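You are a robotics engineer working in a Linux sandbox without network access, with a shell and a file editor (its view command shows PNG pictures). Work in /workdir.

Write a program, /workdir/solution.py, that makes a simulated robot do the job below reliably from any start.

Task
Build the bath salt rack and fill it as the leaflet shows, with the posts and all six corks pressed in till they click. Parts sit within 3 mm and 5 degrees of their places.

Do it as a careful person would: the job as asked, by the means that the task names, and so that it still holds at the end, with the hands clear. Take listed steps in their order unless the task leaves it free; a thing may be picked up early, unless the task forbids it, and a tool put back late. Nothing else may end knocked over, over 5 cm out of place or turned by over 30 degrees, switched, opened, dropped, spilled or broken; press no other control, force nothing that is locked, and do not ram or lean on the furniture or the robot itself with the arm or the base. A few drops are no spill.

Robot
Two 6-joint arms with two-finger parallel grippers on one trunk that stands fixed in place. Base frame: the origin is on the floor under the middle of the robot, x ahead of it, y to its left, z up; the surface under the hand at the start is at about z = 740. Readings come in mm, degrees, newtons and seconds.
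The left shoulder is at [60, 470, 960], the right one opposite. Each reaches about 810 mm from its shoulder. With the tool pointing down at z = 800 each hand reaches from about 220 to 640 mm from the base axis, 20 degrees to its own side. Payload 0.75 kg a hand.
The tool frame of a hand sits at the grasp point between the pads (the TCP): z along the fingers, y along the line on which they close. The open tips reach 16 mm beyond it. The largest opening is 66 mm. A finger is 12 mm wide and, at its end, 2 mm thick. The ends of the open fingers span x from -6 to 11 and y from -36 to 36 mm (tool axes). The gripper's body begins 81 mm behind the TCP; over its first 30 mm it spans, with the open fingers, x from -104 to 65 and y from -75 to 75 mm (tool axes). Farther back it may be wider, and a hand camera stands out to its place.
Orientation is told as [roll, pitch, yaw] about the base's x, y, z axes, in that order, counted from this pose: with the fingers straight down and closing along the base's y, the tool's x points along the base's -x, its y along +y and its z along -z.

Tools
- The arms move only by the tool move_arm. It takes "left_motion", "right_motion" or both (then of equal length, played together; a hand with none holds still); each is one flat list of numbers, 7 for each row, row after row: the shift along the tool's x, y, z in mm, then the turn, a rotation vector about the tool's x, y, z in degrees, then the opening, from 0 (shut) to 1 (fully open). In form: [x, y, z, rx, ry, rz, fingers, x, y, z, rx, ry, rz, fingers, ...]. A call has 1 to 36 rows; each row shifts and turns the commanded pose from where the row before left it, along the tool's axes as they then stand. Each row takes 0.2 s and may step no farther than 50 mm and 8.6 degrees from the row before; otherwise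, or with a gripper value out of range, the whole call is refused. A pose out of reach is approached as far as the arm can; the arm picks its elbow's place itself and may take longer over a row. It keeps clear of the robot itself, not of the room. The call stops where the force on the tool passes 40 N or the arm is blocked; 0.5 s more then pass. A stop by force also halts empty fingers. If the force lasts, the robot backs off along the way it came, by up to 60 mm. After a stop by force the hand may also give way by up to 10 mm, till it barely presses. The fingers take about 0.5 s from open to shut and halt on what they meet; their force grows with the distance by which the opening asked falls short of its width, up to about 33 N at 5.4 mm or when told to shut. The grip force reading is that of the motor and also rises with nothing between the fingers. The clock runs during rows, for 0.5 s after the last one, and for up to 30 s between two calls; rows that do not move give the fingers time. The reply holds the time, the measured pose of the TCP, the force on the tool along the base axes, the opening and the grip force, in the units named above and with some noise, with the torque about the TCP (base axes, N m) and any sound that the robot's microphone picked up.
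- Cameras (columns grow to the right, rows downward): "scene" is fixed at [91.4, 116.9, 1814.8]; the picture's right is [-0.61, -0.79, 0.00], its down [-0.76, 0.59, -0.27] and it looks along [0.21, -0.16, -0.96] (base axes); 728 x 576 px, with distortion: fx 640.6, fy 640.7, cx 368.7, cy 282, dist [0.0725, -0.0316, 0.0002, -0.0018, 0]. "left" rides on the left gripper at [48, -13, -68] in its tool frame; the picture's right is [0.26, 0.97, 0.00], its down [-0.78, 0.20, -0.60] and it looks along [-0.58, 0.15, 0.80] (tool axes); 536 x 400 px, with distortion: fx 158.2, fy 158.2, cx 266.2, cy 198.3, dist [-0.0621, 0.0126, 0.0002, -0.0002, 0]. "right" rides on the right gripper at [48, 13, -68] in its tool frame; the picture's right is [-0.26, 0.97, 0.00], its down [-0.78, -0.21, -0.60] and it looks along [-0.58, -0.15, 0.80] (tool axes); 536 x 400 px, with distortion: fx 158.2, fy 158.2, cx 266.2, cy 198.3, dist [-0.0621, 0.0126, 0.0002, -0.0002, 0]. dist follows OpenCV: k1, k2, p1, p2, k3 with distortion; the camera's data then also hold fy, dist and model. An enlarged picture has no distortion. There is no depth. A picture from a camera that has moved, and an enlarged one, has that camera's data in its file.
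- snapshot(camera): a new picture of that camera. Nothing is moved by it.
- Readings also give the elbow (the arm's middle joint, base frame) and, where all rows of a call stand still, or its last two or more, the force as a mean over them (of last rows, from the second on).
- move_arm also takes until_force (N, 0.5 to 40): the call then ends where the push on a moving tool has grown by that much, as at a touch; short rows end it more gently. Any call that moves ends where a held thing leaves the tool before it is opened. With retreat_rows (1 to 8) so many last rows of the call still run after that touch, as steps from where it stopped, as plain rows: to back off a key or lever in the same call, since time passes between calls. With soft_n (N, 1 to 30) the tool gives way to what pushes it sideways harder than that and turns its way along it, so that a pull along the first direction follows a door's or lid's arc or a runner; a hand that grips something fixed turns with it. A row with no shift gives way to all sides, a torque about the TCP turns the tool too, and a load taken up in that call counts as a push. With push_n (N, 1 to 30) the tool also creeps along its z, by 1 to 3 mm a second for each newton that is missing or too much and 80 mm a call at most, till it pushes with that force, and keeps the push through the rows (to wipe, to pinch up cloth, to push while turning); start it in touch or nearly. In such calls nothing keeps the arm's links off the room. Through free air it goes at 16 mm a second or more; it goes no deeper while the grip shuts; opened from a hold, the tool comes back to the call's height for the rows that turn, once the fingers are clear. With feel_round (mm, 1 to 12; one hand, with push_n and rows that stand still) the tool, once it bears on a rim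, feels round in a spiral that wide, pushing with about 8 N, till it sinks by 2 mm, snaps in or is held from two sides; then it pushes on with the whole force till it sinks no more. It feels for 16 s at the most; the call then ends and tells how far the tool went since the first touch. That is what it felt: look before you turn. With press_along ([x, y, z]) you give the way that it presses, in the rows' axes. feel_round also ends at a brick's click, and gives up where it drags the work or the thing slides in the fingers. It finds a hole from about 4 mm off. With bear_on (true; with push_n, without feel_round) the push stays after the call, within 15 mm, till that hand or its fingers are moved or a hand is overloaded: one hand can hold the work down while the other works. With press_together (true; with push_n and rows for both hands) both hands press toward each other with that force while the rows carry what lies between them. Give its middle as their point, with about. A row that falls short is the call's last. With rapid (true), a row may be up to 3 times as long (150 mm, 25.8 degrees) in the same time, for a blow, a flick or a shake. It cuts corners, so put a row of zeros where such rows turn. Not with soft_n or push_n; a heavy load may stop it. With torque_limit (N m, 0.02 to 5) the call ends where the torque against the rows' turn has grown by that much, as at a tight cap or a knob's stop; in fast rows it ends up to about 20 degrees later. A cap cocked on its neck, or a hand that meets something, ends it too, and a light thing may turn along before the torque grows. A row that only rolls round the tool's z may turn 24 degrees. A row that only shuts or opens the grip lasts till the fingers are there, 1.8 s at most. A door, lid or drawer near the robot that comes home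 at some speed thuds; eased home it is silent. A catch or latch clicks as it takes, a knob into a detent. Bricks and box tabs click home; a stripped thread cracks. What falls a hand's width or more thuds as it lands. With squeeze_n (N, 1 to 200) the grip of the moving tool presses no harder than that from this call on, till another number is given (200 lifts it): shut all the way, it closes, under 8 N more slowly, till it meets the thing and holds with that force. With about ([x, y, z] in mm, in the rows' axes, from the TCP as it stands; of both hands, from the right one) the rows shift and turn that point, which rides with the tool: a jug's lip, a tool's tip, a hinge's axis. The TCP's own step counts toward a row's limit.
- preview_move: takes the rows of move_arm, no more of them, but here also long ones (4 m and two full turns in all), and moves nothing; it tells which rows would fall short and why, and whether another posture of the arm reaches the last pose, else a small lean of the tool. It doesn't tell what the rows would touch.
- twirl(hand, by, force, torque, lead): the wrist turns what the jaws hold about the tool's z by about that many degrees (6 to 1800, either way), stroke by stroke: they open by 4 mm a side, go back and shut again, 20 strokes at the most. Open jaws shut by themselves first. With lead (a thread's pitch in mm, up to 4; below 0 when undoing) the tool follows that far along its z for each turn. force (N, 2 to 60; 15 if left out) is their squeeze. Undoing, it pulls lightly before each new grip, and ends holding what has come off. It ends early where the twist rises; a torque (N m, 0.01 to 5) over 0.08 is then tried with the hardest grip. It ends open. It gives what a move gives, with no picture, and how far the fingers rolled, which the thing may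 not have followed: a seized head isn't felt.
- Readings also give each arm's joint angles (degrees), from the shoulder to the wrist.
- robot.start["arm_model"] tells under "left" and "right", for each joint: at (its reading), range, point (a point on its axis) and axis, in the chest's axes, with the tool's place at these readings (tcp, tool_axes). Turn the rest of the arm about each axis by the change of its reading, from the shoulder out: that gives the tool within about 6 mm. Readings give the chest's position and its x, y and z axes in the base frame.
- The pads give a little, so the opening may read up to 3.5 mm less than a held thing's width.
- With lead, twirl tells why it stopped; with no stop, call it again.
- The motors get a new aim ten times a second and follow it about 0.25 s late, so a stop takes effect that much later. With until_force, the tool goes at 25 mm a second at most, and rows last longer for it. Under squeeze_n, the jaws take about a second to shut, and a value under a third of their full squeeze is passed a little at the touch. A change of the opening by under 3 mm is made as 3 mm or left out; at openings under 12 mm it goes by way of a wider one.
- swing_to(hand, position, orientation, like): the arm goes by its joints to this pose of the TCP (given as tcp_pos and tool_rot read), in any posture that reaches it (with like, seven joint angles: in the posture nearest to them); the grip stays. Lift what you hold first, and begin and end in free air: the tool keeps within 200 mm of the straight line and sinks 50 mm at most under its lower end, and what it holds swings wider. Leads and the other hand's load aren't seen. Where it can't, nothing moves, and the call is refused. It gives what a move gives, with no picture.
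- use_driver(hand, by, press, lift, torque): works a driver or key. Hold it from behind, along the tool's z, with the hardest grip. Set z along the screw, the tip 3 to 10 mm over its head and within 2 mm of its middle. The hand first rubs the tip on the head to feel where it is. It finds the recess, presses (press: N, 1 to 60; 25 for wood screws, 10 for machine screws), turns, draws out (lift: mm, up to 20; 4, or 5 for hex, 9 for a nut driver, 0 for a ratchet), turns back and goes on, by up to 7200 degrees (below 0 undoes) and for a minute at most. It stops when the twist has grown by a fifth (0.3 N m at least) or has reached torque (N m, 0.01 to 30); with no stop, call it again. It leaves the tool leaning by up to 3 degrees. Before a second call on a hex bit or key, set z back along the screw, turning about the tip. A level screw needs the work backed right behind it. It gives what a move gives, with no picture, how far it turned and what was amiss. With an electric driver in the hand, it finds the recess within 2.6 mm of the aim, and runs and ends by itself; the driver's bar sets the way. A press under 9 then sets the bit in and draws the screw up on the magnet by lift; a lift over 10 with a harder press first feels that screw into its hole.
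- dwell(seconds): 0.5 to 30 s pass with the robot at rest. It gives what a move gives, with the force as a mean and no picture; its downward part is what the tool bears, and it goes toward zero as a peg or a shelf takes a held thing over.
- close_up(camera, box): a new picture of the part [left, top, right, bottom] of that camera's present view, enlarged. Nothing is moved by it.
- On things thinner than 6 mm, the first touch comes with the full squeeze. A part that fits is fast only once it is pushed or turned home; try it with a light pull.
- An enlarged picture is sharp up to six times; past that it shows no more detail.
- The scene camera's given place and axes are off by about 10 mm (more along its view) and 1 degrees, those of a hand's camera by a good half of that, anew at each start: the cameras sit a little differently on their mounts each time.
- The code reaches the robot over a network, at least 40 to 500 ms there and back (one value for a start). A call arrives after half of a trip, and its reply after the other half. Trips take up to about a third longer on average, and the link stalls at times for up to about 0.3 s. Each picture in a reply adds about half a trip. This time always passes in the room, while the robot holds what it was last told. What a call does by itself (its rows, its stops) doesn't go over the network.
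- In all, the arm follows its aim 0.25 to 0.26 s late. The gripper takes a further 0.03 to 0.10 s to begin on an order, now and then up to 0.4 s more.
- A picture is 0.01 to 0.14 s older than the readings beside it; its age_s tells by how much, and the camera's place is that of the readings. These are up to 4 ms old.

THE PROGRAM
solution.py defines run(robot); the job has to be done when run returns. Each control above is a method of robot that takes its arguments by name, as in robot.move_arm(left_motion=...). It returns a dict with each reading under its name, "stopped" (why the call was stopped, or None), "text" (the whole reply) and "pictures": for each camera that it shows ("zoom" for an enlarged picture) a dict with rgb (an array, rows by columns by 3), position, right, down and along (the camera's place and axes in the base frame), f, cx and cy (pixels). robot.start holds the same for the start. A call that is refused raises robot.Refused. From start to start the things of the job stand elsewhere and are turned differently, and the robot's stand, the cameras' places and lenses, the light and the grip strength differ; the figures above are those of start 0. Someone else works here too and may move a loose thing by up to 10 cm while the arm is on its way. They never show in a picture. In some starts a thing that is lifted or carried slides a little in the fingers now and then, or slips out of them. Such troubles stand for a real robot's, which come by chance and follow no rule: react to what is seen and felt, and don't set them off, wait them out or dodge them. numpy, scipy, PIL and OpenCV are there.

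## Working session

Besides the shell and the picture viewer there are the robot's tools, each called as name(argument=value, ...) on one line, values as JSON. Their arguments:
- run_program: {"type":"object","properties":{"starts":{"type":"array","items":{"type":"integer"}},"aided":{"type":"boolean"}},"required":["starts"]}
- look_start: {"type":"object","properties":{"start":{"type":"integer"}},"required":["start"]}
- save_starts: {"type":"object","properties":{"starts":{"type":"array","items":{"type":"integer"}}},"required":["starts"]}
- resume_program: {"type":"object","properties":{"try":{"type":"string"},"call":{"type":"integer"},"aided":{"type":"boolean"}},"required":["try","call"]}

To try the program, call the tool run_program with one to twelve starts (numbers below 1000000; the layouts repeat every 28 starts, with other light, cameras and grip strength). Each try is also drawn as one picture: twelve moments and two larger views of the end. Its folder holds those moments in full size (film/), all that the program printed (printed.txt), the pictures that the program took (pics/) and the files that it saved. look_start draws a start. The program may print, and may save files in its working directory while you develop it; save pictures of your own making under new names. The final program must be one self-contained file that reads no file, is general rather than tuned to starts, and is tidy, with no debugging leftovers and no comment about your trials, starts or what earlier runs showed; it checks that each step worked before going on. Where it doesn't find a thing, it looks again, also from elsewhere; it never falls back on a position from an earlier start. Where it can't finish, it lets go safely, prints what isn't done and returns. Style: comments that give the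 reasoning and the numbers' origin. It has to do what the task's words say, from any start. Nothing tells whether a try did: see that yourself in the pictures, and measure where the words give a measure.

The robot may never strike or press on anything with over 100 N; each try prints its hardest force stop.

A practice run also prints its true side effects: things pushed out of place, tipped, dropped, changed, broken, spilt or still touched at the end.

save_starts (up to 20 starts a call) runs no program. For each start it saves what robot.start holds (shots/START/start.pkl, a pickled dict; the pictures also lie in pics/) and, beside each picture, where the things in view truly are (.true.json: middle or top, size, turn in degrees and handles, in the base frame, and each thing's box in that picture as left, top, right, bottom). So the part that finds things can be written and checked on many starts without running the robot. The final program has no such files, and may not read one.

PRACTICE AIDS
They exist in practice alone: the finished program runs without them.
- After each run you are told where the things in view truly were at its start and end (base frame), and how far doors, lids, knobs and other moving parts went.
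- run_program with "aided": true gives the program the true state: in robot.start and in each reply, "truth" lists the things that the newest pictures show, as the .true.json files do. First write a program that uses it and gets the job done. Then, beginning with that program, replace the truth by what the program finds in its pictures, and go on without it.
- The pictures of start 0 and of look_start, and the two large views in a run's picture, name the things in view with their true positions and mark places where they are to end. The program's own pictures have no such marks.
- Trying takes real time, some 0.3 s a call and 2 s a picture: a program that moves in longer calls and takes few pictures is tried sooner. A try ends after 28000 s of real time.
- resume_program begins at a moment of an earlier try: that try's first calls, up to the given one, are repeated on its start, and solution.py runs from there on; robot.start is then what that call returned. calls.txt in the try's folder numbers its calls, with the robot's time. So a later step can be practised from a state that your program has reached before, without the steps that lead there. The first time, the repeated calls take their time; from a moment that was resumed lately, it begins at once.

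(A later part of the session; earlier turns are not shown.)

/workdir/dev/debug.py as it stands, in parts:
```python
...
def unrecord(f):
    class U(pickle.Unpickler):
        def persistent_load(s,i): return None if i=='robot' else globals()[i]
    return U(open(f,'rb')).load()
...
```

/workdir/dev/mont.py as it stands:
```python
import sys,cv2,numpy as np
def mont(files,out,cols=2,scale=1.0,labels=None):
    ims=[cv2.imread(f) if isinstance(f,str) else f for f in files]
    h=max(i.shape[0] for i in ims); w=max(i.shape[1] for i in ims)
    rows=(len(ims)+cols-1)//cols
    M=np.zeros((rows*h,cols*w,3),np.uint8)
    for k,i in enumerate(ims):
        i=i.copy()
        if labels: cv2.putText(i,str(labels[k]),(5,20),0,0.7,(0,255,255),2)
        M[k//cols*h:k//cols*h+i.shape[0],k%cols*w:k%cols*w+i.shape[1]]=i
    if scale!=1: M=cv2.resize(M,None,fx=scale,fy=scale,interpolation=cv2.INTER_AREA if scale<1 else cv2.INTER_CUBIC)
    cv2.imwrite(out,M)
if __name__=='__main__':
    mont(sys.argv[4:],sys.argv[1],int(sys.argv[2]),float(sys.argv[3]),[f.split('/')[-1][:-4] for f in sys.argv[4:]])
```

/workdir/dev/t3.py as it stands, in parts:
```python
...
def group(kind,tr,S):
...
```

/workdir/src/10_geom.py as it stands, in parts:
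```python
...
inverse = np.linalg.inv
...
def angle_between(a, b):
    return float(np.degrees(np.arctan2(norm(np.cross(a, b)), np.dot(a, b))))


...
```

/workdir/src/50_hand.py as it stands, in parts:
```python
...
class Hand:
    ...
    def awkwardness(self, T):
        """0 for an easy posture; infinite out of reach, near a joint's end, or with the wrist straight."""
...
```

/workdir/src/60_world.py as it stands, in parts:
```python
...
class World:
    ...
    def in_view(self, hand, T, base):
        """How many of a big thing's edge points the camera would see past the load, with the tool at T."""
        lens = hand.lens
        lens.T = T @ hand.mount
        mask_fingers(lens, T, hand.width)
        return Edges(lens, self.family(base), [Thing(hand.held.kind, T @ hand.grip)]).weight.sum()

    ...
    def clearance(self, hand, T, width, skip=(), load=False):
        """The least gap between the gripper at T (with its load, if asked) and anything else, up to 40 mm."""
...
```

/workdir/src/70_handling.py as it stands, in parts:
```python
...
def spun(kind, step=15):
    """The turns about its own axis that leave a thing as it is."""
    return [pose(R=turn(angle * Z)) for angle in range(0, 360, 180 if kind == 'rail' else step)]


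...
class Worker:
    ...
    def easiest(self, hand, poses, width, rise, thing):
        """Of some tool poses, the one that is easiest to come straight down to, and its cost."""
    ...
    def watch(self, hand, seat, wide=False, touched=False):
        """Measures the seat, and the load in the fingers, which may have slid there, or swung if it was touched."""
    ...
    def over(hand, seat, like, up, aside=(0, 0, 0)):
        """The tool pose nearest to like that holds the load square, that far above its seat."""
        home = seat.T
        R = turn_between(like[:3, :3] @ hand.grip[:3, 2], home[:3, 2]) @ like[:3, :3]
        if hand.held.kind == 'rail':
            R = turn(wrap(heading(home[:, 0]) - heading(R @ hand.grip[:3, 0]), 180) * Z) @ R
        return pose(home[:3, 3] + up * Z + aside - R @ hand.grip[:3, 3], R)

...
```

```bash
cd /workdir && cat src/60_world.py
```

```text
# ----------------------------------------------------------------------------------------------
# What is known of the table.
# ----------------------------------------------------------------------------------------------
class World:
    """The things, and one Kalman filter for the arms' errors and the places of the three big things.

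    The big things lie flat on the table, so every sight of one also tells the camera's tilt and height.
    """
    # The task gives a hand's error as some millimetres and 2 to 6 degrees.  Fits from many postures put
    # the degrees in the wrist's zeros and the millimetres in the shoulder's place, and leave about 1 mm.
    ARM_DOUBT = np.array([0.5, 0.4, 0.4, 2.2, 2.2, 2.2] + [7, 7, 3, 0.2, 0.2, 0] + [1.0, 1.0, 1.0, 0.25, 0.25, 0.2])

    def __init__(self, robot):
        self.hands = [Hand(robot, 'left'), Hand(robot, 'right')]
        self.left, self.right = self.hands
        self.things = []
        self.edge = None                        # the table's front edge, as a pose on the cork board
        self.bare = np.zeros(GRID.shape[:2], bool)      # where the table behind the boards was seen bare
        self.elbow_room = None                  # for each cell, how far off a stranger may then stand
        self.covariance = np.diag(np.r_[self.ARM_DOUBT, self.ARM_DOUBT, np.zeros(9)] ** 2)
        self.last_look = {hand: hand.reading for hand in self.hands}

    def all(self, kind):
        return [thing for thing in self.things if thing.kind == kind]

    def the(self, kind):
        return next(iter(self.all(kind)), None)

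    def family(self, base):
        return [thing for thing in self.things if thing is base or thing.on is base]

    def besides(self, things):
        return [thing for thing in self.things if thing not in things]

    def _slots(self, owner):
        if owner in self.hands:
            return 18 * self.hands.index(owner) + np.arange(18)
        return 36 + 3 * ON_TABLE.index(owner.kind) + np.arange(3)

    def put(self, base, T):
        move = T @ inverse(base.T)
        for thing in self.family(base):
            thing.T = move @ thing.T

    def unsettle(self, base, mm, degrees):
        """Notes that a big thing may have been shifted and turned by about so much."""
        slots = self._slots(base)
        self.covariance[slots, slots] += np.array([mm, mm, degrees]) ** 2

    def _forget_posture(self, hand):
        """The last six errors hold only near the posture in which they were seen."""
        travel = difference(hand.reading, self.last_look[hand])
        self.last_look[hand] = hand.reading
        keep, slots = np.exp(-0.02 - norm(travel[:3]) / 300 - norm(travel[3:]) / 60), self._slots(hand)[12:]
        self.covariance[slots] *= keep
        self.covariance[:, slots] *= keep
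        self.covariance[slots, slots] += (1 - keep ** 2) * self.ARM_DOUBT[12:] ** 2
        return (keep - 1) * hand.errors[12:]

    def _sight(self, hand, base):
        """How a big thing shifts and turns in the hand's view, about the tool, with each of the errors."""
        A = np.zeros((6, len(self.covariance)))
        A[:, self._slots(hand)] = -hand.sensitivity()
        A[:, self._slots(base)] = np.c_[np.eye(6)[:, :2], np.r_[np.radians(np.cross(Z, (hand.T - base.T)[:3, 3])), Z]]
        return A

    def spotted(self, hand, base, T):
        """Puts a big thing where a search by colour saw it, which is good to 7 mm and 3 degrees in the hand's view."""
        self.put(base, T)
        slots = self._slots(base)
        self.covariance[slots], self.covariance[:, slots] = 0, 0
        self.unsettle(base, 60, 12)
        ray = base.T[:3, 3] - hand.T[:3, 3]
        across = np.cross(unit(ray), [X, Y])
        H = np.r_[np.c_[across, np.radians(np.cross(ray, across))], [np.r_[0 * Z, Z]]] @ self._sight(hand, base)
        HP = H @ self.covariance
        self.covariance -= HP.T @ np.linalg.solve(HP @ H.T + np.diag([7.0, 7.0, 3.0]) ** 2, HP)

    def locate(self, hand, pictures, base, least=0.5):
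        """Fits a big thing, with all that sits on it, and shares the surprise between it and the arm."""
        self._correct(hand, pictures, np.r_[np.zeros(12), self._forget_posture(hand)])
        seen_from, pivot, A = hand.T, hand.T[:3, 3], self._sight(hand, base)
        family, before, best, covariance = self.family(base), base.T, None, self.covariance
        # If it isn't where it was left, it was pushed: the arm's errors don't jump.
        for mm, degrees in ((0, 0), (2.5, 1), (7, 3)):
            wider = covariance.copy()
            wider[self._slots(base), self._slots(base)] += np.array([mm, mm, degrees]) ** 2
            fit = Fit(pictures, family, self.besides(family), pivot, np.linalg.cholesky(A @ wider @ A.T))
            self.put(base, before)
            if fit.count > 30 and fit.match > (best.match + 0.04 if best else least):
                best, self.covariance = fit, wider
            if best and best.match > 0.72:
                break
        if best and base.kind == 'foot' and (pictures[0].whole or norm(best.spread[:2]) > 5):
            best = self._against_neighbours(best, base)
        trace('  locate', hand.side, base.name, round((best or fit).match, 2), int(fit.count), best and best.spread @ best.state, best and np.linalg.norm(best.spread, axis=1))
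        if best is None:
            show(pictures[-1], family, self.besides(family), 'lost')
            return False
        S = A @ self.covariance @ A.T
        gain = self.covariance @ A.T @ np.linalg.inv(S)
        change = gain @ best.spread @ best.state
        self.covariance += gain @ (best.doubt - S) @ gain.T
        for big in self.things:
            if big.kind in ON_TABLE:
                dx, dy, dyaw = change[self._slots(big)]
                self.put(big, flat_pose(big.T[0, 3] + dx, big.T[1, 3] + dy, heading(big.T[:, 0]) + dyaw))
        for each in self.hands:
            self._correct(each, pictures if each is hand else [], change[self._slots(each)])
        # The filter is linear; what it leaves over is taken up here, so that the camera sees the thing as fitted.
        exact = base.T @ inverse(best.move @ before) @ seen_from
        self._correct(hand, pictures, np.r_[np.zeros(12), difference(exact, hand.T)])
        show(pictures[-1], family, self.besides(family), base.kind)
        return True

    def _against_neighbours(self, fit, foot):
        """The rack's holes repeat, so a fit may be one off.  Returns the right one, or None if that is too far."""
        before = foot.T
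        for way in (PITCH, -PITCH):
            start = shifted(fit.move, way * before[:3, 1])
            self.put(foot, start @ before)
            rival = Fit(fit.pictures, fit.things, fit.others, fit.pivot, fit.spread)
            self.put(foot, before)
            trace('    rival', fit.match, rival.match, rival.count)
            # With the rack's ends out of view, a wrong fit can have the larger share of fewer edges.
            explains_more = rival.match * rival.count > fit.match * fit.count
            if rival.count > 30 and rival.match > fit.match + (0.03 if explains_more else 0.15):
                rival.move = rival.move @ start
                rival.state = np.linalg.solve(fit.spread, difference(rival.move @ pose(fit.pivot), pose(fit.pivot)))
                return rival if norm(rival.state) < 5 else None
        return fit

    def look(self, hand, base, points, wide=False):
        """Takes an enlarged picture of some points and measures a big thing by it, or else by a whole one."""
        pictures = [hand.picture(points)]
        if wide or not self.locate(hand, pictures, base):
            pictures.insert(0, hand.picture())
            if not self.locate(hand, pictures, base):
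                raise Lost(base)
        return pictures

    def in_view(self, hand, T, base):
        """How many of a big thing's edge points the camera would see past the load, with the tool at T."""
        lens = hand.lens
        lens.T = T @ hand.mount
        mask_fingers(lens, T, hand.width)
        return Edges(lens, self.family(base), [Thing(hand.held.kind, T @ hand.grip)]).weight.sum()

    @staticmethod
    def _correct(hand, pictures, change):
        before = hand.T
        hand.errors += change
        hand.update()
        for picture in pictures:
            picture.T = hand.T @ inverse(before) @ picture.T

    def refine(self, pictures, thing, spread, pivot=None, axes=None, starts=(), least=0.45):
        """Fits one small thing; spread is along the axes, by default its own.  A poor fit leaves it where it was.

        starts: steps along those axes from which it is tried as well.  A long thing looks much the
        same when it is slid along itself, so a fit that lies far off counts only if it is clearly better.
        """
        before, best = thing.T, (-1.0, None, None)
        axes = np.kron(np.eye(2), thing.T[:3, :3] if axes is None else axes)
        pivot = thing.middle if pivot is None else pivot
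        for i, step in enumerate([np.zeros(6)] * 3 + list(starts)):
            thing.T = nudged(pose(pivot), axes @ step) @ pose(-pivot) @ before
            fit = Fit(pictures, [thing], self.besides([thing]), pivot, axes * spread, search=i > 0)
            far = min(1, norm(step / spread + fit.state) ** 2 / 9)
            best = max(best, (fit.match * (fit.count > 12) - 0.07 * far, thing.T, fit), key=lambda one: one[0])
            if i and best[0] > 0.78:
                break
        thing.T = best[1]
        trace('  refine', thing.name, round(best[2].match, 2), int(best[2].count), axes.T @ difference(thing.T @ inverse(before) @ pose(pivot), pose(pivot)), np.sqrt(np.diag(best[2].doubt)))
        show(pictures[-1], [thing], self.besides([thing]), thing.kind)
        thing.T = best[1] if best[0] > least else before
        return best[0] > least

    # ---- room to move

    def on_table(self, points):
        """How far points lie within the table's front edge."""
        return apply(inverse(self.the('cork board').T @ self.edge), points)[..., 0]

    def room_behind(self, points):
        """How far points are from the strangers behind the boards, which are kept clear of as a whole.

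        The leaflet starts 2 cm behind the boards and leans back by 30 degrees; beside it, past the
        cork board, stand things up to 16 cm high, a hand's width back.
        """
        board = self.the('cork board')
        if board is None or board.T[2, 3] < 0:
            return points[:, 2] - TABLE_Z - 165
        x = points[:, 0] - board.T[0, 3] - 100
        y, z = points[:, 1] - board.T[1, 3], points[:, 2] - TABLE_Z
        room = np.minimum(np.maximum(0.87 * (15 - x) + 0.5 * z, 75 - y), np.maximum(60 - x, z - 165))
        if self.elbow_room is None:
            return room
        cells = np.clip(np.rint((points - GRID[0, 0])[:, :2] / CELL).astype(int), 0, np.array(self.bare.shape) - 1)
        return np.maximum(room, self.elbow_room[cells[:, 0], cells[:, 1]])

    def note_bare(self, bare):
        self.bare, self.elbow_room = self.bare | bare, None
        free = self.bare | (self.room_behind(GRID.reshape(-1, 3) + TABLE_Z * Z) > 0).reshape(bare.shape)
        room = CELL * cv2.distanceTransform(free.astype(np.uint8), cv2.DIST_L2, 5) - 8
        self.elbow_room = np.where(free, room, -np.inf)

    def clearance(self, hand, T, width, skip=(), load=False):
        """The least gap between the gripper at T (with its load, if asked) and anything else, up to 40 mm."""
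        parts = [finger_points(FINGER_CLOUD, width, side) for side in (1, -1)]
        if load and hand.held:
            parts.append(apply(hand.grip, hand.held.shape.fixed[::4, 0]))
        points = apply(T, np.concatenate(parts + [hand.body]))
        gaps = np.min([points[:, 2] - TABLE_Z, self.room_behind(points), trunk_gap(points)], axis=0)
        for thing in self.things:
            if thing is not hand.held and thing not in skip:
                near = np.sum((points - thing.middle) ** 2, axis=1) < (thing.shape.radius + 45) ** 2
                if near.any():
                    gaps[near] = np.minimum(gaps[near], thing.shape.distance(apply(inverse(thing.T), points[near])))
        gaps[-len(hand.body):] -= 6                 # the body is known less well than the fingers
        return min(40.0, float(gaps.min()))

    def travel(self, hand, T):
        """Goes to T by the lowest way that keeps 25 mm clear, or as clear as its ends are."""
        start, width = hand.T, max(hand.width, hand.opening)
        ends = [self.clearance(hand, end, width, load=True) for end in (start, T)]
        best = None
        for up, down in sorted(((a, b) for a in (0, 40, 80, 130, 190) for b in (0, 40, 80, 130, 190)), key=sum):
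            high = [hand.drawn_in(shifted(end, rise * Z)) if rise else end for end, rise in ((start, up), (T, down))]
            legs = [hand.line(start, high[0], 120) if up else [], hand.swing(*high),
                    hand.line(high[1], T, 120) if down else []]
            path, short = sum(legs, []), 0.0
            if min(q[4] for q in path) < min(10, hand.q[4] - 2) or np.abs(np.diff([hand.q] + path, axis=0)).max() > 30:
                continue
            for q in path:
                at = hand.pose_at(q)
                # The faster the arm, the more it cuts corners; near the ends it is slow.
                need = min([25.0] + [gap - 1 + 0.25 * norm((at - end)[:2, 3]) for gap, end in zip(ends, (start, T))])
                short = max(short, need - self.clearance(hand, at, width, load=True))
                if best and short >= best[0]:
                    break
            if best is None or short < best[0]:
                best = short, path, up, down
            if short <= 0:
                break
        if best is None or best[0] > 12:
            raise Trouble(f'the {hand.side} arm has no free way')
        trace(' travel', hand.side, T[:3, 3], best[0], best[2:], len(best[1]), hand.angles(T),
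              hand.held and max(angle_between((hand.pose_at(q) @ hand.grip)[:3, 2], Z) for q in best[1]))
        hand.run(best[1])
```

```bash
cd /workdir && ./L 051_start205 205 230 | cut -c1-220 | grep -v settle; ls runs/051_start205/v | awk -F_ '$1>=156 && $1<=222'; ls runs/051_start205/pics | awk -F_ '$1>=156 && $1<=160'; grep -h -B3 -A3 "None None" runs/0[34]*/log.txt runs/051*/log.txt | grep rival | head -40
```

```text
[205]   locate left foot 0.93 664 [ 0.1  0.1  0.1  0.1 -0.1  0. ] [1.5 1.6 0.9 0.2 0.2 0.2]
[205] FOOT [369.7  72.4] 0.5 [369.7  72.4] 837.42 837.42 [333.3 153.7  46.   93.5  98.7 157. ] [333.3 153.7  46.   93.5  98.7 157. ] 0
[205]  travel left [ 260.  500. 1040.] 0.0 (0, 0) 19 [  9.7 -29.4 121.5  -3.   87.8   6.1] None
[206]  travel right [304.7  72.6 874.9] 0.0 (0, 0) 20 [ 62.4  41.   64.8  12.7  55.8 -30.7] 0.38
[209]     rival 0.78 0.59 212.06
[209]     rival 0.78 0.97 112.03
[209]   locate right foot 0.78 184 None None
[209] TROUBLE the foot is not where it was
[209] CHECKPOINT trouble
[210]  travel right [ 388.4 -500.  1040. ] 0.0 (0, 0) 20 [ -7.6 -18.4 115.    3.8  62.9  -6.8] 0.72
[211]  travel left [ 305.8   69.9 1100.1] 0.0 (0, 0) 21 [-65.1  16.3  62.7  15.3  92.4 -66.5] None
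[213] spot foot 0.69 [372.  72.] 2.0
[213]     rival 0.84 0.56 312.66
[213]     rival 0.84 0.56 327.33
[213]   locate left foot 0.84 319 [-2.6  2.3 -0.1  0.   0.  -1.5] [7.1 8.  0.8 0.2 0.2 2.9]
[213]  travel left [ 333.    82.4 1012.3] 0.0 (0, 0) 4 [-57.4  19.   73.8   5.6  82.  -61.8] None
[215]   locate left foot 0.93 664 [ 0.2 -0.   0.2  0.1 -0.1  0. ] [1.5 1.6 0.9 0.2 0.2 0.2]
[215] FOOT [369.7  72.4] 0.51 [369.7  72.4] 837.49 837.49 [333.3 153.7  46.1  93.5  98.7 157.1] [333.3 153.7  46.1  93.5  98.7 157.1] 0
[215]  travel left [ 260.  500. 1040.] 0.0 (0, 0) 19 [  9.7 -29.4 121.4  -3.   87.8   6.1] None
[216]  travel right [304.7  72.7 874.9] 0.0 (0, 0) 20 [ 62.4  41.   64.8  12.7  55.8 -30.7] 0.44
[219]     rival 0.81 0.64 200.89
[219]     rival 0.81 0.96 112.66
[219]   locate right foot 0.81 180 [ 0.8  0.4  0.4  0.1 -0.2 -0. ] [1.7 1.8 1.  0.3 0.3 0.3]
[219]   refine rail 0.92 560 [-0.3 -0.1 -0.2  0.1  0.   0. ] [0.  0.  0.1 0.1 0.3 0. ]
[219]   at [-63.3  -0.6  47.3] [-0.4 -0.  57.3] grip [-0.1  1.3  8.7]
[225]   enter rail 0 0 0 peck -1.13 -0.65 -2.15
0159_53_lost.jpg
0163_54_foot.jpg
0165_55_foot.jpg
0169_56_lost.jpg
0173_57_foot.jpg
0175_58_foot.jpg
0179_59_lost.jpg
0183_60_foot.jpg
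0185_61_foot.jpg
0189_62_lost.jpg
0193_63_foot.jpg
0195_64_foot.jpg
0199_65_lost.jpg
0203_66_foot.jpg
0205_67_foot.jpg
0209_68_lost.jpg
0213_69_foot.jpg
0215_70_foot.jpg
0219_71_foot.jpg
0219_72_rail.jpg
158_zoom.json
158_zoom.png
159_right.json
159_right.png
[456]     rival 0.65 0.69 655.09
[398]     rival 0.59 0.53 642.13
[398]     rival 0.59 0.56 592.86
[506]     rival 0.61 0.49 607.83
[506]     rival 0.61 0.54 643.81
[408]     rival 0.62 0.51 693.77
[408]     rival 0.62 0.55 620.82
[485]     rival 0.56 0.69 725.11
[86]     rival 0.79 0.7 509.49
[86]     rival 0.79 0.94 709.22
[159]     rival 0.74 0.33 457.05
[159]     rival 0.74 0.77 232.79
[169]     rival 0.82 0.87 292.5
[179]     rival 0.8 0.35 441.33
[179]     rival 0.8 0.87 212.86
[159]     rival 0.75 0.63 206.04
[159]     rival 0.75 0.99 110.61
[169]     rival 0.77 0.66 198.5
[169]     rival 0.77 0.97 111.68
[179]     rival 0.78 0.65 195.24
[179]     rival 0.78 0.97 111.0
[189]     rival 0.77 0.63 206.27
[189]     rival 0.77 0.96 112.62
[199]     rival 0.78 0.61 208.97
[199]     rival 0.78 0.96 112.81
[209]     rival 0.78 0.59 212.06
[209]     rival 0.78 0.97 112.03
[417]     rival 0.64 0.55 731.34
[417]     rival 0.64 0.61 730.7
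[145]     rival 0.78 0.5 250.9
[145]     rival 0.78 0.96 116.34
[160]     rival 0.78 0.81 575.99
```

```bash
cd /workdir && python3 dev/mont.py /tmp/m.png 2 1.0 runs/051_start205/pics/158_zoom.png runs/051_start205/pics/159_right.png runs/051_start205/v/0159_53_lost.jpg runs/051_start205/v/0219_71_foot.jpg; sed -n 1,209p src/30_vision.py
```

```text
# ----------------------------------------------------------------------------------------------
# Seeing.  A thing is found by laying its edges on those of a picture.
# ----------------------------------------------------------------------------------------------
class Picture:
    def __init__(self, data):
        self.rgb = np.asarray(data['rgb'], np.float32)
        self.size = np.array(self.rgb.shape[1::-1])
        self.focal = np.array([data['f'], data.get('fy', data['f'])])
        self.centre = np.array([data['cx'], data['cy']])
        self.dist = np.asarray(data.get('dist', np.zeros(5)), float)
        self.whole = self.dist.any()                            # an enlarged picture has no distortion
        axes = np.linalg.svd(np.c_[data['right'], data['down'], data['along']])
        self.T = pose(data['position'], axes[0] @ axes[2])      # corrected by whoever knows better
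        self.blind = np.zeros(self.rgb.shape[:2], np.float32)   # 1 where the fingers are
        self.blind_from = self.blind                            # the distance at which they begin there
        self.smooth = cv2.GaussianBlur(self.rgb, (0, 0), 0.9)
        # The tint, red over green and green over blue, is much the same in light and in shadow.
        # The 12 keeps the grain of dark places out of it.
        self.tint = -np.diff(np.log(self.smooth + 12), axis=2)
        layers = np.dstack([self.smooth, self.tint[..., 0]])
        self.slopes = [cv2.Sobel(layers, -1, dx, 1 - dx, ksize=3) / 8 for dx in (1, 0)]
        self.light = cv2.GaussianBlur(self.rgb.mean(axis=2), (0, 0), 3.0) + 12

    @property
    def eye(self):
        return self.T[:3, 3]

    def project(self, points):
        """Pixels of points; far outside the picture for those that lie behind or beside the lens."""
        p = (np.asarray(points, float) - self.eye) @ self.T[:3, :3]
        x, y = np.moveaxis(p[..., :2] / np.maximum(p[..., 2:], 1e-3), -1, 0)
        k1, k2, p1, p2, k3 = self.dist
        r2 = np.minimum(x * x + y * y, 1.5 * np.sum((self.size / 2 / self.focal) ** 2))
        radial = 1 + r2 * (k1 + r2 * (k2 + r2 * k3))
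        bent = np.stack([x * radial + 2 * p1 * x * y + p2 * (r2 + 2 * x * x),
                         y * radial + 2 * p2 * x * y + p1 * (r2 + 2 * y * y)], axis=-1)
        return np.where(p[..., 2:] > 5, np.clip(bent * self.focal + self.centre, -9e3, 9e3), -9e3)

    def rays(self, pixels):
        K = np.array([[self.focal[0], 0, self.centre[0]], [0, self.focal[1], self.centre[1]], [0, 0, 1]])
        flat = cv2.undistortPoints(np.asarray(pixels, float).reshape(-1, 1, 2), K, self.dist)[:, 0]
        return np.c_[flat, np.ones(len(flat))] @ self.T[:3, :3].T

    @staticmethod
    def sample(layer, pixels, outside=0.0):
        grid = np.asarray(pixels, np.float32)
        flat = grid if grid.ndim == 3 else grid.reshape(-1, 1, 2)
        out = cv2.remap(layer, flat, None, cv2.INTER_LINEAR, borderValue=(outside,) * 4)
        return out.reshape(grid.shape[:-1] + layer.shape[2:])

    def shows(self, pixels, margin=3, distance=np.inf):
        """Whether what lies at that distance in these pixels is in the picture, and not behind a finger."""
        inside = np.all((pixels > margin) & (pixels < self.size - 1 - margin), axis=-1)
        return inside & ((self.sample(self.blind, pixels) < 0.5) | (distance < self.sample(self.blind_from, pixels)))


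def first_hit(things, eye, rays, grow=0.0):
    first = np.full(len(rays), np.inf)
    for thing in things:
        first = np.minimum(first, thing.shape.hit(apply(inverse(thing.T), eye), rays @ thing.T[:3, :3], grow))
    return first


class Edges:
    """The edge points of some things that a picture should show, and what it shows around them."""

    def __init__(self, picture, things, others):
        self.picture, parts, eye = picture, [], picture.eye
        for thing in things:
            place, tangent, out, outline = thing.shape.edges(apply(inverse(thing.T), eye))
            R = thing.T[:3, :3].T
            parts.append((apply(thing.T, place), tangent @ R, out @ R, outline,
                          (place[:, 2] < 0.1) & (thing.kind in ON_TABLE)))
        place, tangent, out, outline, low = [np.concatenate(column) for column in zip(*parts)]
        pixels, distance = picture.project(place), np.linalg.norm(place - eye, axis=1)
        keep = picture.shows(pixels, distance=distance) if len(place) else np.zeros(0, bool)
        rays = place[keep] - eye
        keep[keep] = (first_hit(things, eye, rays, -0.3) > 0.995) & (first_hit(others, eye, rays, 0.5) > 0.98)
        self.place, self.pixels, self.distance, self.count = place[keep], pixels[keep], distance[keep], int(keep.sum())
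        along = picture.project(self.place + 0.1 * tangent[keep]) - self.pixels
        # Points that crowd together in the picture tell no more than one in every three pixels.
        self.weight = np.minimum(1, np.linalg.norm(along, axis=1) * 10 * SPACING / 3)
        # An edge that lies on the table is lost in its own shadow: good to search by, but not to measure.
        self.weight *= np.where(low[keep], 0.15, 1.0)
        self.normal = unit(along) @ np.array([[0.0, 1], [-1, 0]])
        outward = picture.project(self.place + 0.1 * out[keep]) - self.pixels
        self.normal *= np.where(np.sum(outward * self.normal, axis=1) < 0, -1, 1)[:, None]
        beyond = self.place + 1.5 * unit(out[keep]) - eye
        self.on_table = outline[keep] & np.isinf(first_hit(list(things) + list(others), eye, beyond))

    def jacobian(self, pivot):
        """Pixels across each edge per mm of shift and per degree of turn about the pivot."""
        shift = np.stack([np.sum((self.picture.project(self.place + 0.1 * axis) - self.pixels) * self.normal, axis=1)
                          for axis in np.eye(3)], axis=1) * 10
        return np.c_[shift, np.radians(np.cross(self.place - pivot, shift))]

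    def profiles(self, offsets):
        """At these offsets across each edge: the slope along it, and how much of an edge it is (0..1)."""
        picture = self.picture
        grid = self.pixels[:, None] + offsets[None, :, None] * self.normal[:, None]
        gx, gy = [picture.sample(layer, grid) for layer in picture.slopes]
        nx, ny = self.normal[:, 0, None, None], self.normal[:, 1, None, None]
        across, along = gx * nx + gy * ny, gy * nx - gx * ny
        slope = np.linalg.norm(across[..., :3], axis=-1)
        clean = np.maximum(slope - 1.5 * np.linalg.norm(along[..., :3], axis=-1), 0)
        contrast = clean / picture.sample(picture.light, grid, 255.0)
        reddening = np.maximum(across[..., 3] - 1.5 * np.abs(along[..., 3]), 0)
        # Half marks go to a slope of 4 % of the brightness a pixel, about four times the grain.
        strength = contrast ** 2 / (contrast ** 2 + 0.04 ** 2)
        to_red = reddening ** 2 / (reddening ** 2 + 0.06 ** 2)
        strength = np.where(self.on_table[:, None], 0.5 * strength + 0.5 * to_red, strength)
        seen = picture.shows(grid, 1, self.distance[:, None])
        return slope * seen, strength * seen

    def nearest(self, reach):
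        """Offset and strength of the best edge within reach of each point."""
        offsets = np.arange(-reach - 0.5, reach + 0.6, 0.5)
        slope, strength = self.profiles(offsets)
        before, here, after = slope[:, :-2], slope[:, 1:-1], slope[:, 2:]
        strength = np.where((here > before) & (here >= after), strength[:, 1:-1], 0)
        best = np.argmax(strength * np.exp(-(offsets[1:-1] / reach) ** 2), axis=1)
        a, b, c, strength = [v[np.arange(self.count), best] for v in (before, here, after, strength)]
        return offsets[best + 1] + 0.25 * np.clip((c - a) / np.maximum(2 * b - a - c, 1e-6), -1, 1), strength


class Fit:
    """Moves things as one rigid body until their edges lie on those of the pictures.

    spread: the doubt about their pose, as a 6 x 6 matrix whose columns are one-sigma steps about the pivot.
    The things get their new poses; move is the rigid motion that they made, match the share of
    their edges that was found, and doubt what is left of the spread, as a covariance.
    """
    random = np.random.default_rng(0)

    def __init__(self, pictures, things, others, pivot, spread, search=True):
        self.pictures, self.things, self.others = pictures, things, others
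        self.pivot, self.spread = np.asarray(pivot, float), spread
        self.began = [thing.T for thing in things]
        self.state = np.zeros(spread.shape[1])
        self.move, self.match, self.count = np.eye(4), 0.0, 0
        self.doubt = spread @ spread.T
        scatter = np.eye(len(self.state))
        for _ in range(4 * search):
            scatter = self._search(scatter)
            if scatter is None:
                break
        for reach in (3.0, 2.5, 2.0, 1.5, 1.5):
            self._polish(reach)

    def _set(self, state):
        self.state = state
        self.move = nudged(pose(self.pivot), self.spread @ state) @ pose(-self.pivot)
        for thing, T in zip(self.things, self.began):
            thing.T = self.move @ T

    def _edges(self):
        views = [e for e in (Edges(p, self.things, self.others) for p in self.pictures) if e.count]
        if sum(e.count for e in views) < 10:
            return [], None, None
        pivot = apply(self.move, self.pivot)
        return (views, np.concatenate([e.jacobian(pivot) for e in views]) @ self.spread,
                np.concatenate([e.weight for e in views]))

    def _search(self, scatter):
        """Tries many poses at once on the edge profiles and narrows down round the best of them."""
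        views, J, weight = self._edges()
        if not views:
            return None
        sway = np.sqrt(np.mean(np.sum((J @ scatter) ** 2, axis=1)))
        if sway < 1.0:
            return None
        reach = int(min(80, 3 * sway + 4))
        profile = np.concatenate([e.profiles(np.arange(-reach, reach + 1.0))[1] for e in views])
        some = self.random.choice(len(J), min(len(J), 300), replace=False, p=weight / weight.sum())
        J, profile, mean = J[some], profile[some].astype(np.float32), np.zeros(len(self.state))
        for _ in range(2):
            # The profiles are widened to the gaps between the samples, so that none falls through.
            width = max(1.0, 0.25 * np.sqrt(np.mean(np.sum((J @ scatter) ** 2, axis=1))))
            wide = cv2.dilate(profile, np.ones((1, 2 * int(width / 2) + 1), np.uint8))
            wide = np.pad(cv2.GaussianBlur(wide, (2 * int(2 * width) + 1, 1), 0.7 * width), ((0, 0), (1, 1)))
            samples = mean + self.random.standard_normal((3000, len(mean))) @ scatter.T
            column = np.clip(np.rint(samples @ J.T).astype(int) + reach + 1, 0, 2 * reach + 2)
            score = wide[np.arange(len(J)), column].mean(axis=1)
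            score -= 0.004 * np.sum((self.state + samples) ** 2, axis=1)
            best = samples[np.argsort(-score)[:30]]
            mean = best[:6].mean(axis=0)
            scatter = np.linalg.cholesky((best - mean).T @ (best - mean) / len(best) + 0.03 * scatter @ scatter.T)
        self._set(self.state + mean)
        return scatter

    def _polish(self, reach):
        views, J, weight = self._edges()
        if not views:
            self.match = self.count = 0
            return
        offset, strength = [np.concatenate(v) for v in zip(*[e.nearest(reach) for e in views])]
        step = np.zeros(len(self.state))
        for _ in range(4):
            miss = offset - J @ step
            # Neighbours share their errors, so each point counts as if it were off by a whole pixel.
            w = weight * strength / (1 + (miss / (0.4 * reach)) ** 2) ** 2
            H = J.T @ (J * w[:, None]) + np.eye(len(step))
            step = np.linalg.solve(H, J.T @ (w * offset) - self.state)
        self._set(self.state + step)
        self.count = float(weight.sum())
        self.match = float(np.sum(weight * (strength > 0.25) * (np.abs(miss) < 1.0)) / self.count)
        self.doubt = self.spread @ np.linalg.inv(H) @ self.spread.T
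```

View /tmp/m.png

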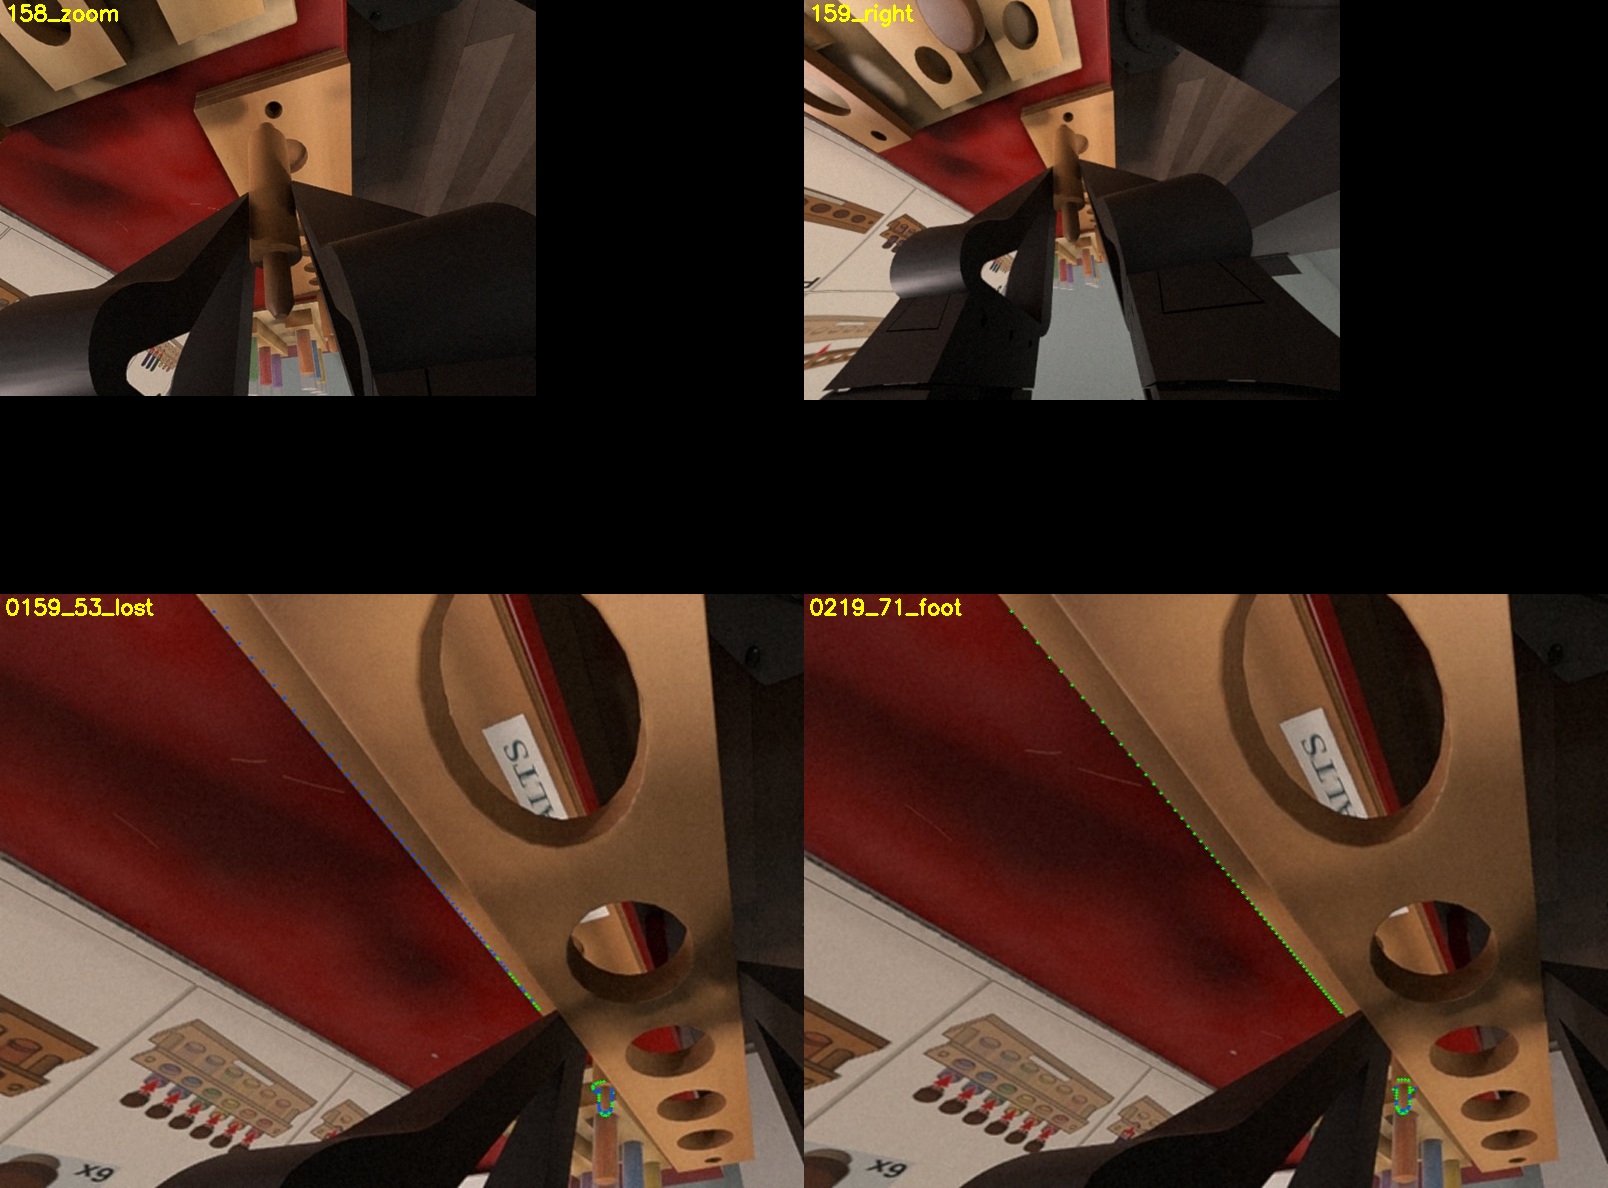

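```bash
cd /workdir && cat dev/ld.py; cat > dev/t56.py <<'EOF'
import glob,re
for f in sorted(glob.glob('/workdir/runs/0[2-5]*/log.txt')):
    L=[l for l in open(f)]
    for i,l in enumerate(L):
        m=re.search(r'rival (\S+) (\S+) (\S+)',l)
        if m:
            a,b,n=map(float,m.groups())
            if b>a+0.03:
                j=i+1
                while 'locate' not in L[j]: j+=1
                c=re.search(r'locate (\w+) foot (\S+) (\d+) (.*)',L[j])
                nxt=next((x.strip()[:60] for x in L[j+1:j+60] if 'locate' in x and 'foot' in x),'')
                print(f.split('/')[3],l.split()[0],'fit',a,'rival',b,n,'->',c.groups()[:3],c.group(4)[:34],'| next',nxt[:70])
EOF
python3 dev/t56.py; echo; for f in runs/051*/log.txt; do awk '/CHECKPOINT rail/{p=1} p&&/locate right foot/{print FILENAME, $0; exit}' $f; done | cut -c1-170
```

```text
import pickle,time,sys,glob,os
exec(open('/workdir/solution.py').read().replace("LOG=open('log.txt','w')","LOG=sys.stdout"))
class Rb: pass
def cp(run,n): return restore(Rb(),run,n)
025_start61 [23] fit 0.68 rival 0.98 456.3 -> ('left', '0.98', '465') [  6.5 -20.1   1.7  -0.3  -0.   -2 | next [26]   locate right foot 0.99 491 [-0.3  0.4 -0.1  0.  -0.2 
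025_start61 [216] fit 0.78 rival 0.91 11.0 -> ('left', '0.78', '88') [-0.4 -0.2  0.1 -0.1  0.  -0. ] [1 | next [221]   locate left foot 0.92 53 [ 0.2  0.2  0.1 -0.   0.   
036_start108 [274] fit 0.74 rival 0.79 19.0 -> ('left', '0.74', '119') [ 0.3 -0.2  0.3 -0.  -0.1  0. ] [1 | next [276]   locate left foot 0.79 77 [-0.1  0.  -0.  -0.  -0.   
036_start125 [456] fit 0.65 rival 0.69 655.09 -> ('right', '0.69', '774') None None | next [460]   locate left foot 0.68 356 [-4.  -4.4 -0.1 -0.   0.2 
037_start145 [23] fit 0.68 rival 0.97 454.59 -> ('left', '0.97', '464') [  7.3 -20.6   1.5  -0.2  -0.1  -2 | next [26]   locate right foot 0.99 492 [-0.1  0.3  0.1  0.1 -0.2 
038_start0 [177] fit 0.7 rival 0.75 668.3 -> ('left', '0.75', '638') [  8.5 -27.   -1.3  -0.1   0.1   1 | next [179]   locate left foot 0.79 306 [ 0.1 -0.2 -0.1 -0.  -0.  
038_start0 [485] fit 0.56 rival 0.69 725.11 -> ('right', '0.56', '755') None None | next [489]   locate left foot 0.61 679 [ -3.3 -12.2   0.1  -0.1  
038_start14 [86] fit 0.79 rival 0.94 709.22 -> ('right', '0.79', '592') None None | next [90]   locate left foot 0.96 262 [-6.1 -0.7 -0.2  0.2 -0.   
038_start18 [138] fit 0.6 rival 0.98 377.54 -> ('right', '0.98', '283') [ -6.2 -24.9  -0.7  -0.    0.   -1 | next [141]   locate right foot 0.93 119 [-0.1  0.1  0.2  0.   0. 
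038_start18 [511] fit 0.66 rival 0.71 727.97 -> ('right', '0.71', '718') [10.1 24.1  0.   0.1 -0.5 -2.7] [7 | next [513]   locate right foot 0.63 252 [ 0.5 -0.1  0.   0.1  0. 
038_start4 [133] fit 0.69 rival 1.0 407.64 -> ('right', '1.0', '492') [-6.5 20.4 -0.7 -0.1 -0.1 -2. ] [9 | next [135]   locate right foot 0.99 183 [-0.  -0.1  0.2  0.  -0. 
038_start7 [169] fit 0.82 rival 0.87 292.5 -> ('right', '0.82', '429') None None | next [173]   locate left foot 0.9 329 [-3.1 -1.9 -0.1  0.  -0.   
038_start7 [179] fit 0.8 rival 0.87 212.86 -> ('right', '0.8', '314') None None | next [183]   locate left foot 0.88 336 [-3.6 -2.1  0.   0.  -0.  
051_start202 [371] fit 0.67 rival 0.71 694.92 -> ('right', '0.67', '749') [-0.1  0.2  0.4 -0.  -0.2 -0.1] [2 | next [373]   locate right foot 0.66 240 [-0.4 -0.1 -0.1 -0.  -0. 
051_start205 [159] fit 0.75 rival 0.99 110.61 -> ('right', '0.75', '188') None None | next [163]   locate left foot 0.83 317 [-1.6  2.4 -0.   0.  -0.  
051_start205 [169] fit 0.77 rival 0.97 111.68 -> ('right', '0.77', '183') None None | next [173]   locate left foot 0.83 319 [-2.4  2.5 -0.   0.   0.  
051_start205 [179] fit 0.78 rival 0.97 111.0 -> ('right', '0.78', '180') None None | next [183]   locate left foot 0.83 318 [-2.6  2.5 -0.1  0.   0.  
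051_start205 [189] fit 0.77 rival 0.96 112.62 -> ('right', '0.77', '180') None None | next [193]   locate left foot 0.84 319 [-2.5  2.1  0.   0.   0.  
051_start205 [199] fit 0.78 rival 0.96 112.81 -> ('right', '0.78', '183') None None | next [203]   locate left foot 0.82 319 [-2.5  2.1 -0.1  0.   0.  
051_start205 [209] fit 0.78 rival 0.97 112.03 -> ('right', '0.78', '184') None None | next [213]   locate left foot 0.84 319 [-2.6  2.3 -0.1  0.   0.  
051_start205 [219] fit 0.81 rival 0.96 112.66 -> ('right', '0.81', '180') [ 0.8  0.4  0.4  0.1 -0.2 -0. ] [1 | next [237]   locate right foot 0.81 141 [-0.3 -0.5 -0.2  0.  -0. 
051_start208 [145] fit 0.78 rival 0.96 116.34 -> ('right', '0.78', '185') None None | next [149]   locate left foot 0.8 289 [-2.3 -5.3  0.  -0.  -0.   
051_start226 [164] fit 0.6 rival 0.82 427.05 -> ('right', '0.82', '480') [-3.6 30.3 -0.7 -0.   0.1 -1.4] [8 | next [166]   locate right foot 0.88 838 [ 0.2  1.6  0.1 -0.4  0.2

runs/051_start196/log.txt [150]   locate right foot 0.97 409 [-0.3 -3.7 -0.5  0.  -0.   0.1] [2.  2.1 1.  0.2 0.3 0.7]
runs/051_start197/log.txt [171]   locate right foot 0.97 366 [-0.4 -2.5 -0.5  0.  -0.1  0.3] [2.  2.1 1.  0.2 0.3 0.7]
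runs/051_start200/log.txt [158]   locate right foot 0.96 365 [-2.4 -3.2 -0.5 -0.1  0.  -0.3] [2.  2.1 1.  0.2 0.2 0.7]
runs/051_start202/log.txt [126]   locate right foot 0.96 497 [-1.3 -2.8 -0.2 -0.1  0.1  0.3] [2.  2.1 1.  0.3 0.3 0.7]
runs/051_start203/log.txt [154]   locate right foot 0.96 438 [-1.3 -0.5 -0.5  0.1  0.  -0.2] [2.  2.1 1.  0.2 0.3 0.7]
runs/051_start205/log.txt [159]   locate right foot 0.75 188 None None
runs/051_start207/log.txt [144]   locate right foot 1.0 373 [-0.8 -2.7 -0.4 -0.1  0.  -0.2] [2.  2.1 1.  0.2 0.2 0.7]
runs/051_start208/log.txt [145]   locate right foot 0.78 185 None None
runs/051_start210/log.txt [146]   locate right foot 1.0 342 [-0.4  0.3 -0.4  0.1 -0.1 -0.2] [2.  2.1 1.  0.2 0.3 0.7]
runs/051_start211/log.txt [157]   locate right foot 0.98 439 [-0.6 -1.  -0.8  0.  -0.  -0.6] [2.1 2.1 1.  0.2 0.3 0.7]
runs/051_start226/log.txt [139]   locate right foot 0.99 366 [-0.7  0.3  0.   0.1  0.   0.3] [2.  2.1 1.  0.2 0.2 0.7]
runs/051_start254/log.txt [153]   locate right foot 0.98 360 [-0.1 -2.2 -0.3 -0.   0.  -0.1] [2.  2.1 1.  0.2 0.2 0.7]
```

```bash
cd /workdir && cat > dev/t57.py <<'EOF'
exec(open('/workdir/dev/ld.py').read())
trace=lambda *a:None
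for run in sys.argv[1:]:
    for f in sorted(glob.glob(f'/workdir/runs/{run}/rec/*watch.pkl')):
        w,pics,hand,seat,wide,touched=unrecord(f)
        if hand.held.kind=='rail' and wide: break
    world=w.world
    poses=[seat.T@R@inverse(hand.grip) for R in spun('rail',5)]
    like=w.easiest(hand,poses,hand.span+6,seat.hover,hand.held)[1]
    print(run,'hover',seat.hover,'lean',angle_between(-like[:3,2],Z).round())
    for up in (5,30):
        row=[]
        for x in (-105,-85,-65,-45,-25,25,45,65,85):
            T=w.over(hand,seat,like,seat.hover+up,x*seat.T[:3,0])
            row.append('%d:%d%s%s'%(x,world.in_view(hand,T,seat.base),'' if hand.awkwardness(T)<np.inf else 'R','' if world.clearance(hand,T,hand.span,load=True)>10 else 'C'))
        print('  ',up,' '.join(row))
EOF
python3 dev/t57.py 051_start205 051_start208 051_start207 051_start211 051_start210 051_start196 051_start226
```

```text
Traceback (most recent call last):
  File "/workdir/dev/t57.py", line 10, in <module>
    print(run,'hover',seat.hover,'lean',angle_between(-like[:3,2],Z).round())
                                        ^^^^^^^^^^^^^^^^^^^^^^^^^^^^^^^^^^
AttributeError: 'float' object has no attribute 'round'
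```

```bash
cd /workdir && sed -i 's/angle_between(-like\[:3,2\],Z).round()/round(angle_between(-like[:3,2],Z))/' dev/t57.py && python3 dev/t57.py 051_start205 051_start208 051_start207 051_start211 051_start210 051_start196 051_start226
```

```text
051_start205 hover 38.0 lean 20
   5 -105:214 -85:123 -65:76 -45:13 -25:0 25:60 45:136R 65:172R 85:220R
   30 -105:160 -85:55 -65:68 -45:0 -25:0 25:42 45:128R 65:179R 85:236R
051_start208 hover 38.0 lean 20
   5 -105:223 -85:120 -65:79 -45:11 -25:0 25:54 45:141 65:186R 85:239R
   30 -105:149 -85:58 -65:16 -45:0 -25:0 25:44 45:136R 65:196R 85:245R
051_start207 hover 38.0 lean 20
   5 -105:228 -85:139 -65:78 -45:14 -25:0 25:43 45:118 65:185 85:229
   30 -105:171 -85:58 -65:63 -45:0 -25:0 25:45 45:109 65:194 85:192R
051_start211 hover 38.0 lean 25
   5 -105:280R -85:273R -65:214R -45:206 -25:112 25:0 45:0 65:12 85:61
   30 -105:299R -85:283R -65:220R -45:210 -25:102 25:0 45:0 65:0 85:0
051_start210 hover 38.0 lean 20
   5 -105:230 -85:214 -65:169 -45:108 -25:39 25:0 45:72 65:66 85:166
   30 -105:238 -85:188 -65:179 -45:86 -25:42 25:0 45:0 65:60 85:109
051_start196 hover 38.0 lean 20
   5 -105:238 -85:145 -65:68 -45:13 -25:0 25:44 45:110 65:198 85:243
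   30 -105:177 -85:64 -65:59 -45:0 -25:0 25:47 45:102 65:206 85:211
051_start226 hover 38.0 lean 15
   5 -105:225C -85:164C -65:78 -45:73 -25:0 25:53 45:135 65:182 85:236
   30 -105:219 -85:110 -65:70 -45:0 -25:0 25:46 45:118 65:197 85:244
```

```bash
cd /workdir && ./L 051_start226 155 170 | grep -v settle | cut -c1-200; echo; ./L 051_start205 60 80 | grep -v settle | cut -c1-200
```

```text
[155]   locate left tube board 0.8 466 [-0.1  0.  -0.2  0.1 -0.2  0. ] [0.7 0.7 0.7 0.2 0.2 0.1]
[155]   refine yellow tube 0.82 104 [-0.2 -0.   0.1  0.1  0.   0. ] [0.4 0.2 0.2 0.2 0.3 1. ]
[155]   off by [-0.2  0.2  0.3]
[156]   width 22.1
[157]  travel left [272.2 -91.4 944.2] 0.0 (80, 40) 23 [-69.5  38.6  56.2   2.5  68.    5.9] 3.15
[160]     rival 0.78 0.81 575.99
[160]   locate left foot 0.78 592 None None
[160] TROUBLE the foot is not where it was
[160] CHECKPOINT trouble
[161]  travel left [ 386.8  500.  1040. ] 0.0 (0, 0) 21 [  6.3 -18.3 115.4  -0.   65.7  14.1] 0.5
[162]  travel right [ 313.9  -71.4 1095.9] 0.0 (0, 0) 21 [ 64.9  16.9  62.3 -15.7  90.9  62.5] None
[164] spot foot 0.58 [ 280. -144.] 2.0
[164]     rival 0.6 0.82 427.05
[164]   locate right foot 0.82 480 [-3.6 30.3 -0.7 -0.   0.1 -1.4] [8.3 7.5 1.1 0.3 0.3 2.9]
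[164]  travel right [ 245.3 -125.  1006.8] 0.0 (0, 0) 9 [66.3  4.2 95.4 -7.  75.6 67.5] None
[166]   locate right foot 0.88 838 [ 0.2  1.6  0.1 -0.4  0.2 -0.2] [1.3 1.4 0.9 0.2 0.2 0.2]
[166]  travel right [ 260. -500. 1040.] 0.0 (0, 0) 21 [ -8.1 -29.5 121.4   1.8  87.6  -8.7] None
[167]  travel left [273.8 -93.6 944.2] 0.0 (0, 0) 22 [-72.3  41.3  51.5  11.9  72.3 -23.6] 1.61
[170]     rival 0.87 0.78 986.19
[170]     rival 0.87 0.69 1169.34
[170]   locate left foot 0.87 1126 [-0.2  0.6 -0.3 -0.2  0.5  0. ] [1.9 2.  1.3 0.3 0.3 0.4]
[170]   refine yellow tube 0.83 232 [-1.4  0.  -0.6  0.1 -1.8  0. ] [0.2 0.2 0.2 0.1 0.1 0.5]
[170]   at [-0.2  1.2 95.8] [-2.4  0.8 57.2] grip [ 0.4  0.1 91.3]

[61] FOOT [468.7  82. ] 6.86 [371.2  72.1] 980.51 840.1 [332.8 153.2  45.4  93.   95.9 155.6] [332.8 153.2  45.4  93.   98.1 156.4] 0
[61]  travel right [ 260. -500. 1040.] 0.0 (0, 0) 15 [-10.4 -30.1 121.7   1.3  87.8  -8.1] None
[62]  travel left [468.6  82.  816.4] 0.0 (0, 0) 21 [-45.5  47.   63.8   5.8  63.3 -59.7] None
[64]     rival 0.99 0.71 466.33
[64]     rival 0.99 0.75 439.56
[64]   locate left foot 0.99 473 [ 0.5  0.8 -0.3  0.3  0.2  0.2] [1.8 1.6 1.3 0.3 0.3 0.3]
[68]   locate left foot 0.3 326 None None
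[68] TROUBLE the foot is not where it was
[68] CHECKPOINT trouble
[70]  travel left [ 260.  500. 1040.] 0.0 (0, 0) 21 [  9.9 -29.2 121.4  -3.   87.8   6.3] None
[71]  travel right [ 341.1  -73.2 1102.7] 0.0 (0, 0) 20 [ 59.6  20.8  54.  -11.6  96.5  59.6] None
[73] spot foot 0.85 [404.  92.] 6.0
[73]     rival 0.9 0.64 277.75
[73]     rival 0.9 0.65 263.94
[73]   locate right foot 0.9 275 [ 4.5  0.1  0.3  0.1 -0.   2.2] [11.6  8.6  1.1  0.3  0.3  2.9]
[73]  travel right [314.1  48.3 987. ] 0.0 (0, 0) 5 [ 70.2  33.2  58.  -18.6  72.2  56. ] None
[75]   locate right foot 0.97 506 [ 1.1  0.6  0.   0.1  0.  -0. ] [2.1 1.7 1.1 0.3 0.3 0.3]
[75] FOOT [403.1  94.8] 8.13 [370.8  72.1] 917.29 839.13 [332.9 153.3  45.5  93.1  98.2 156.5] [332.9 153.3  45.5  93.1  98.2 156.5] 0
[75]  travel right [ 260. -500. 1040.] 0.0 (0, 0) 23 [-10.2 -30.1 121.6   1.3  87.9  -7.9] None
[76]  travel left [402.9  94.8 816.4] 0.0 (0, 0) 19 [-49.9  37.1  82.8   7.2  55.4 -67.3] None
[78]     rival 1.0 0.71 463.99
[78]     rival 1.0 0.75 443.25
[78]   locate left foot 1.0 464 [ 0.2 -0.6 -0.1  0.1  0.1  0.1] [1.7 1.7 0.8 0.2 0.2 0.3]
```

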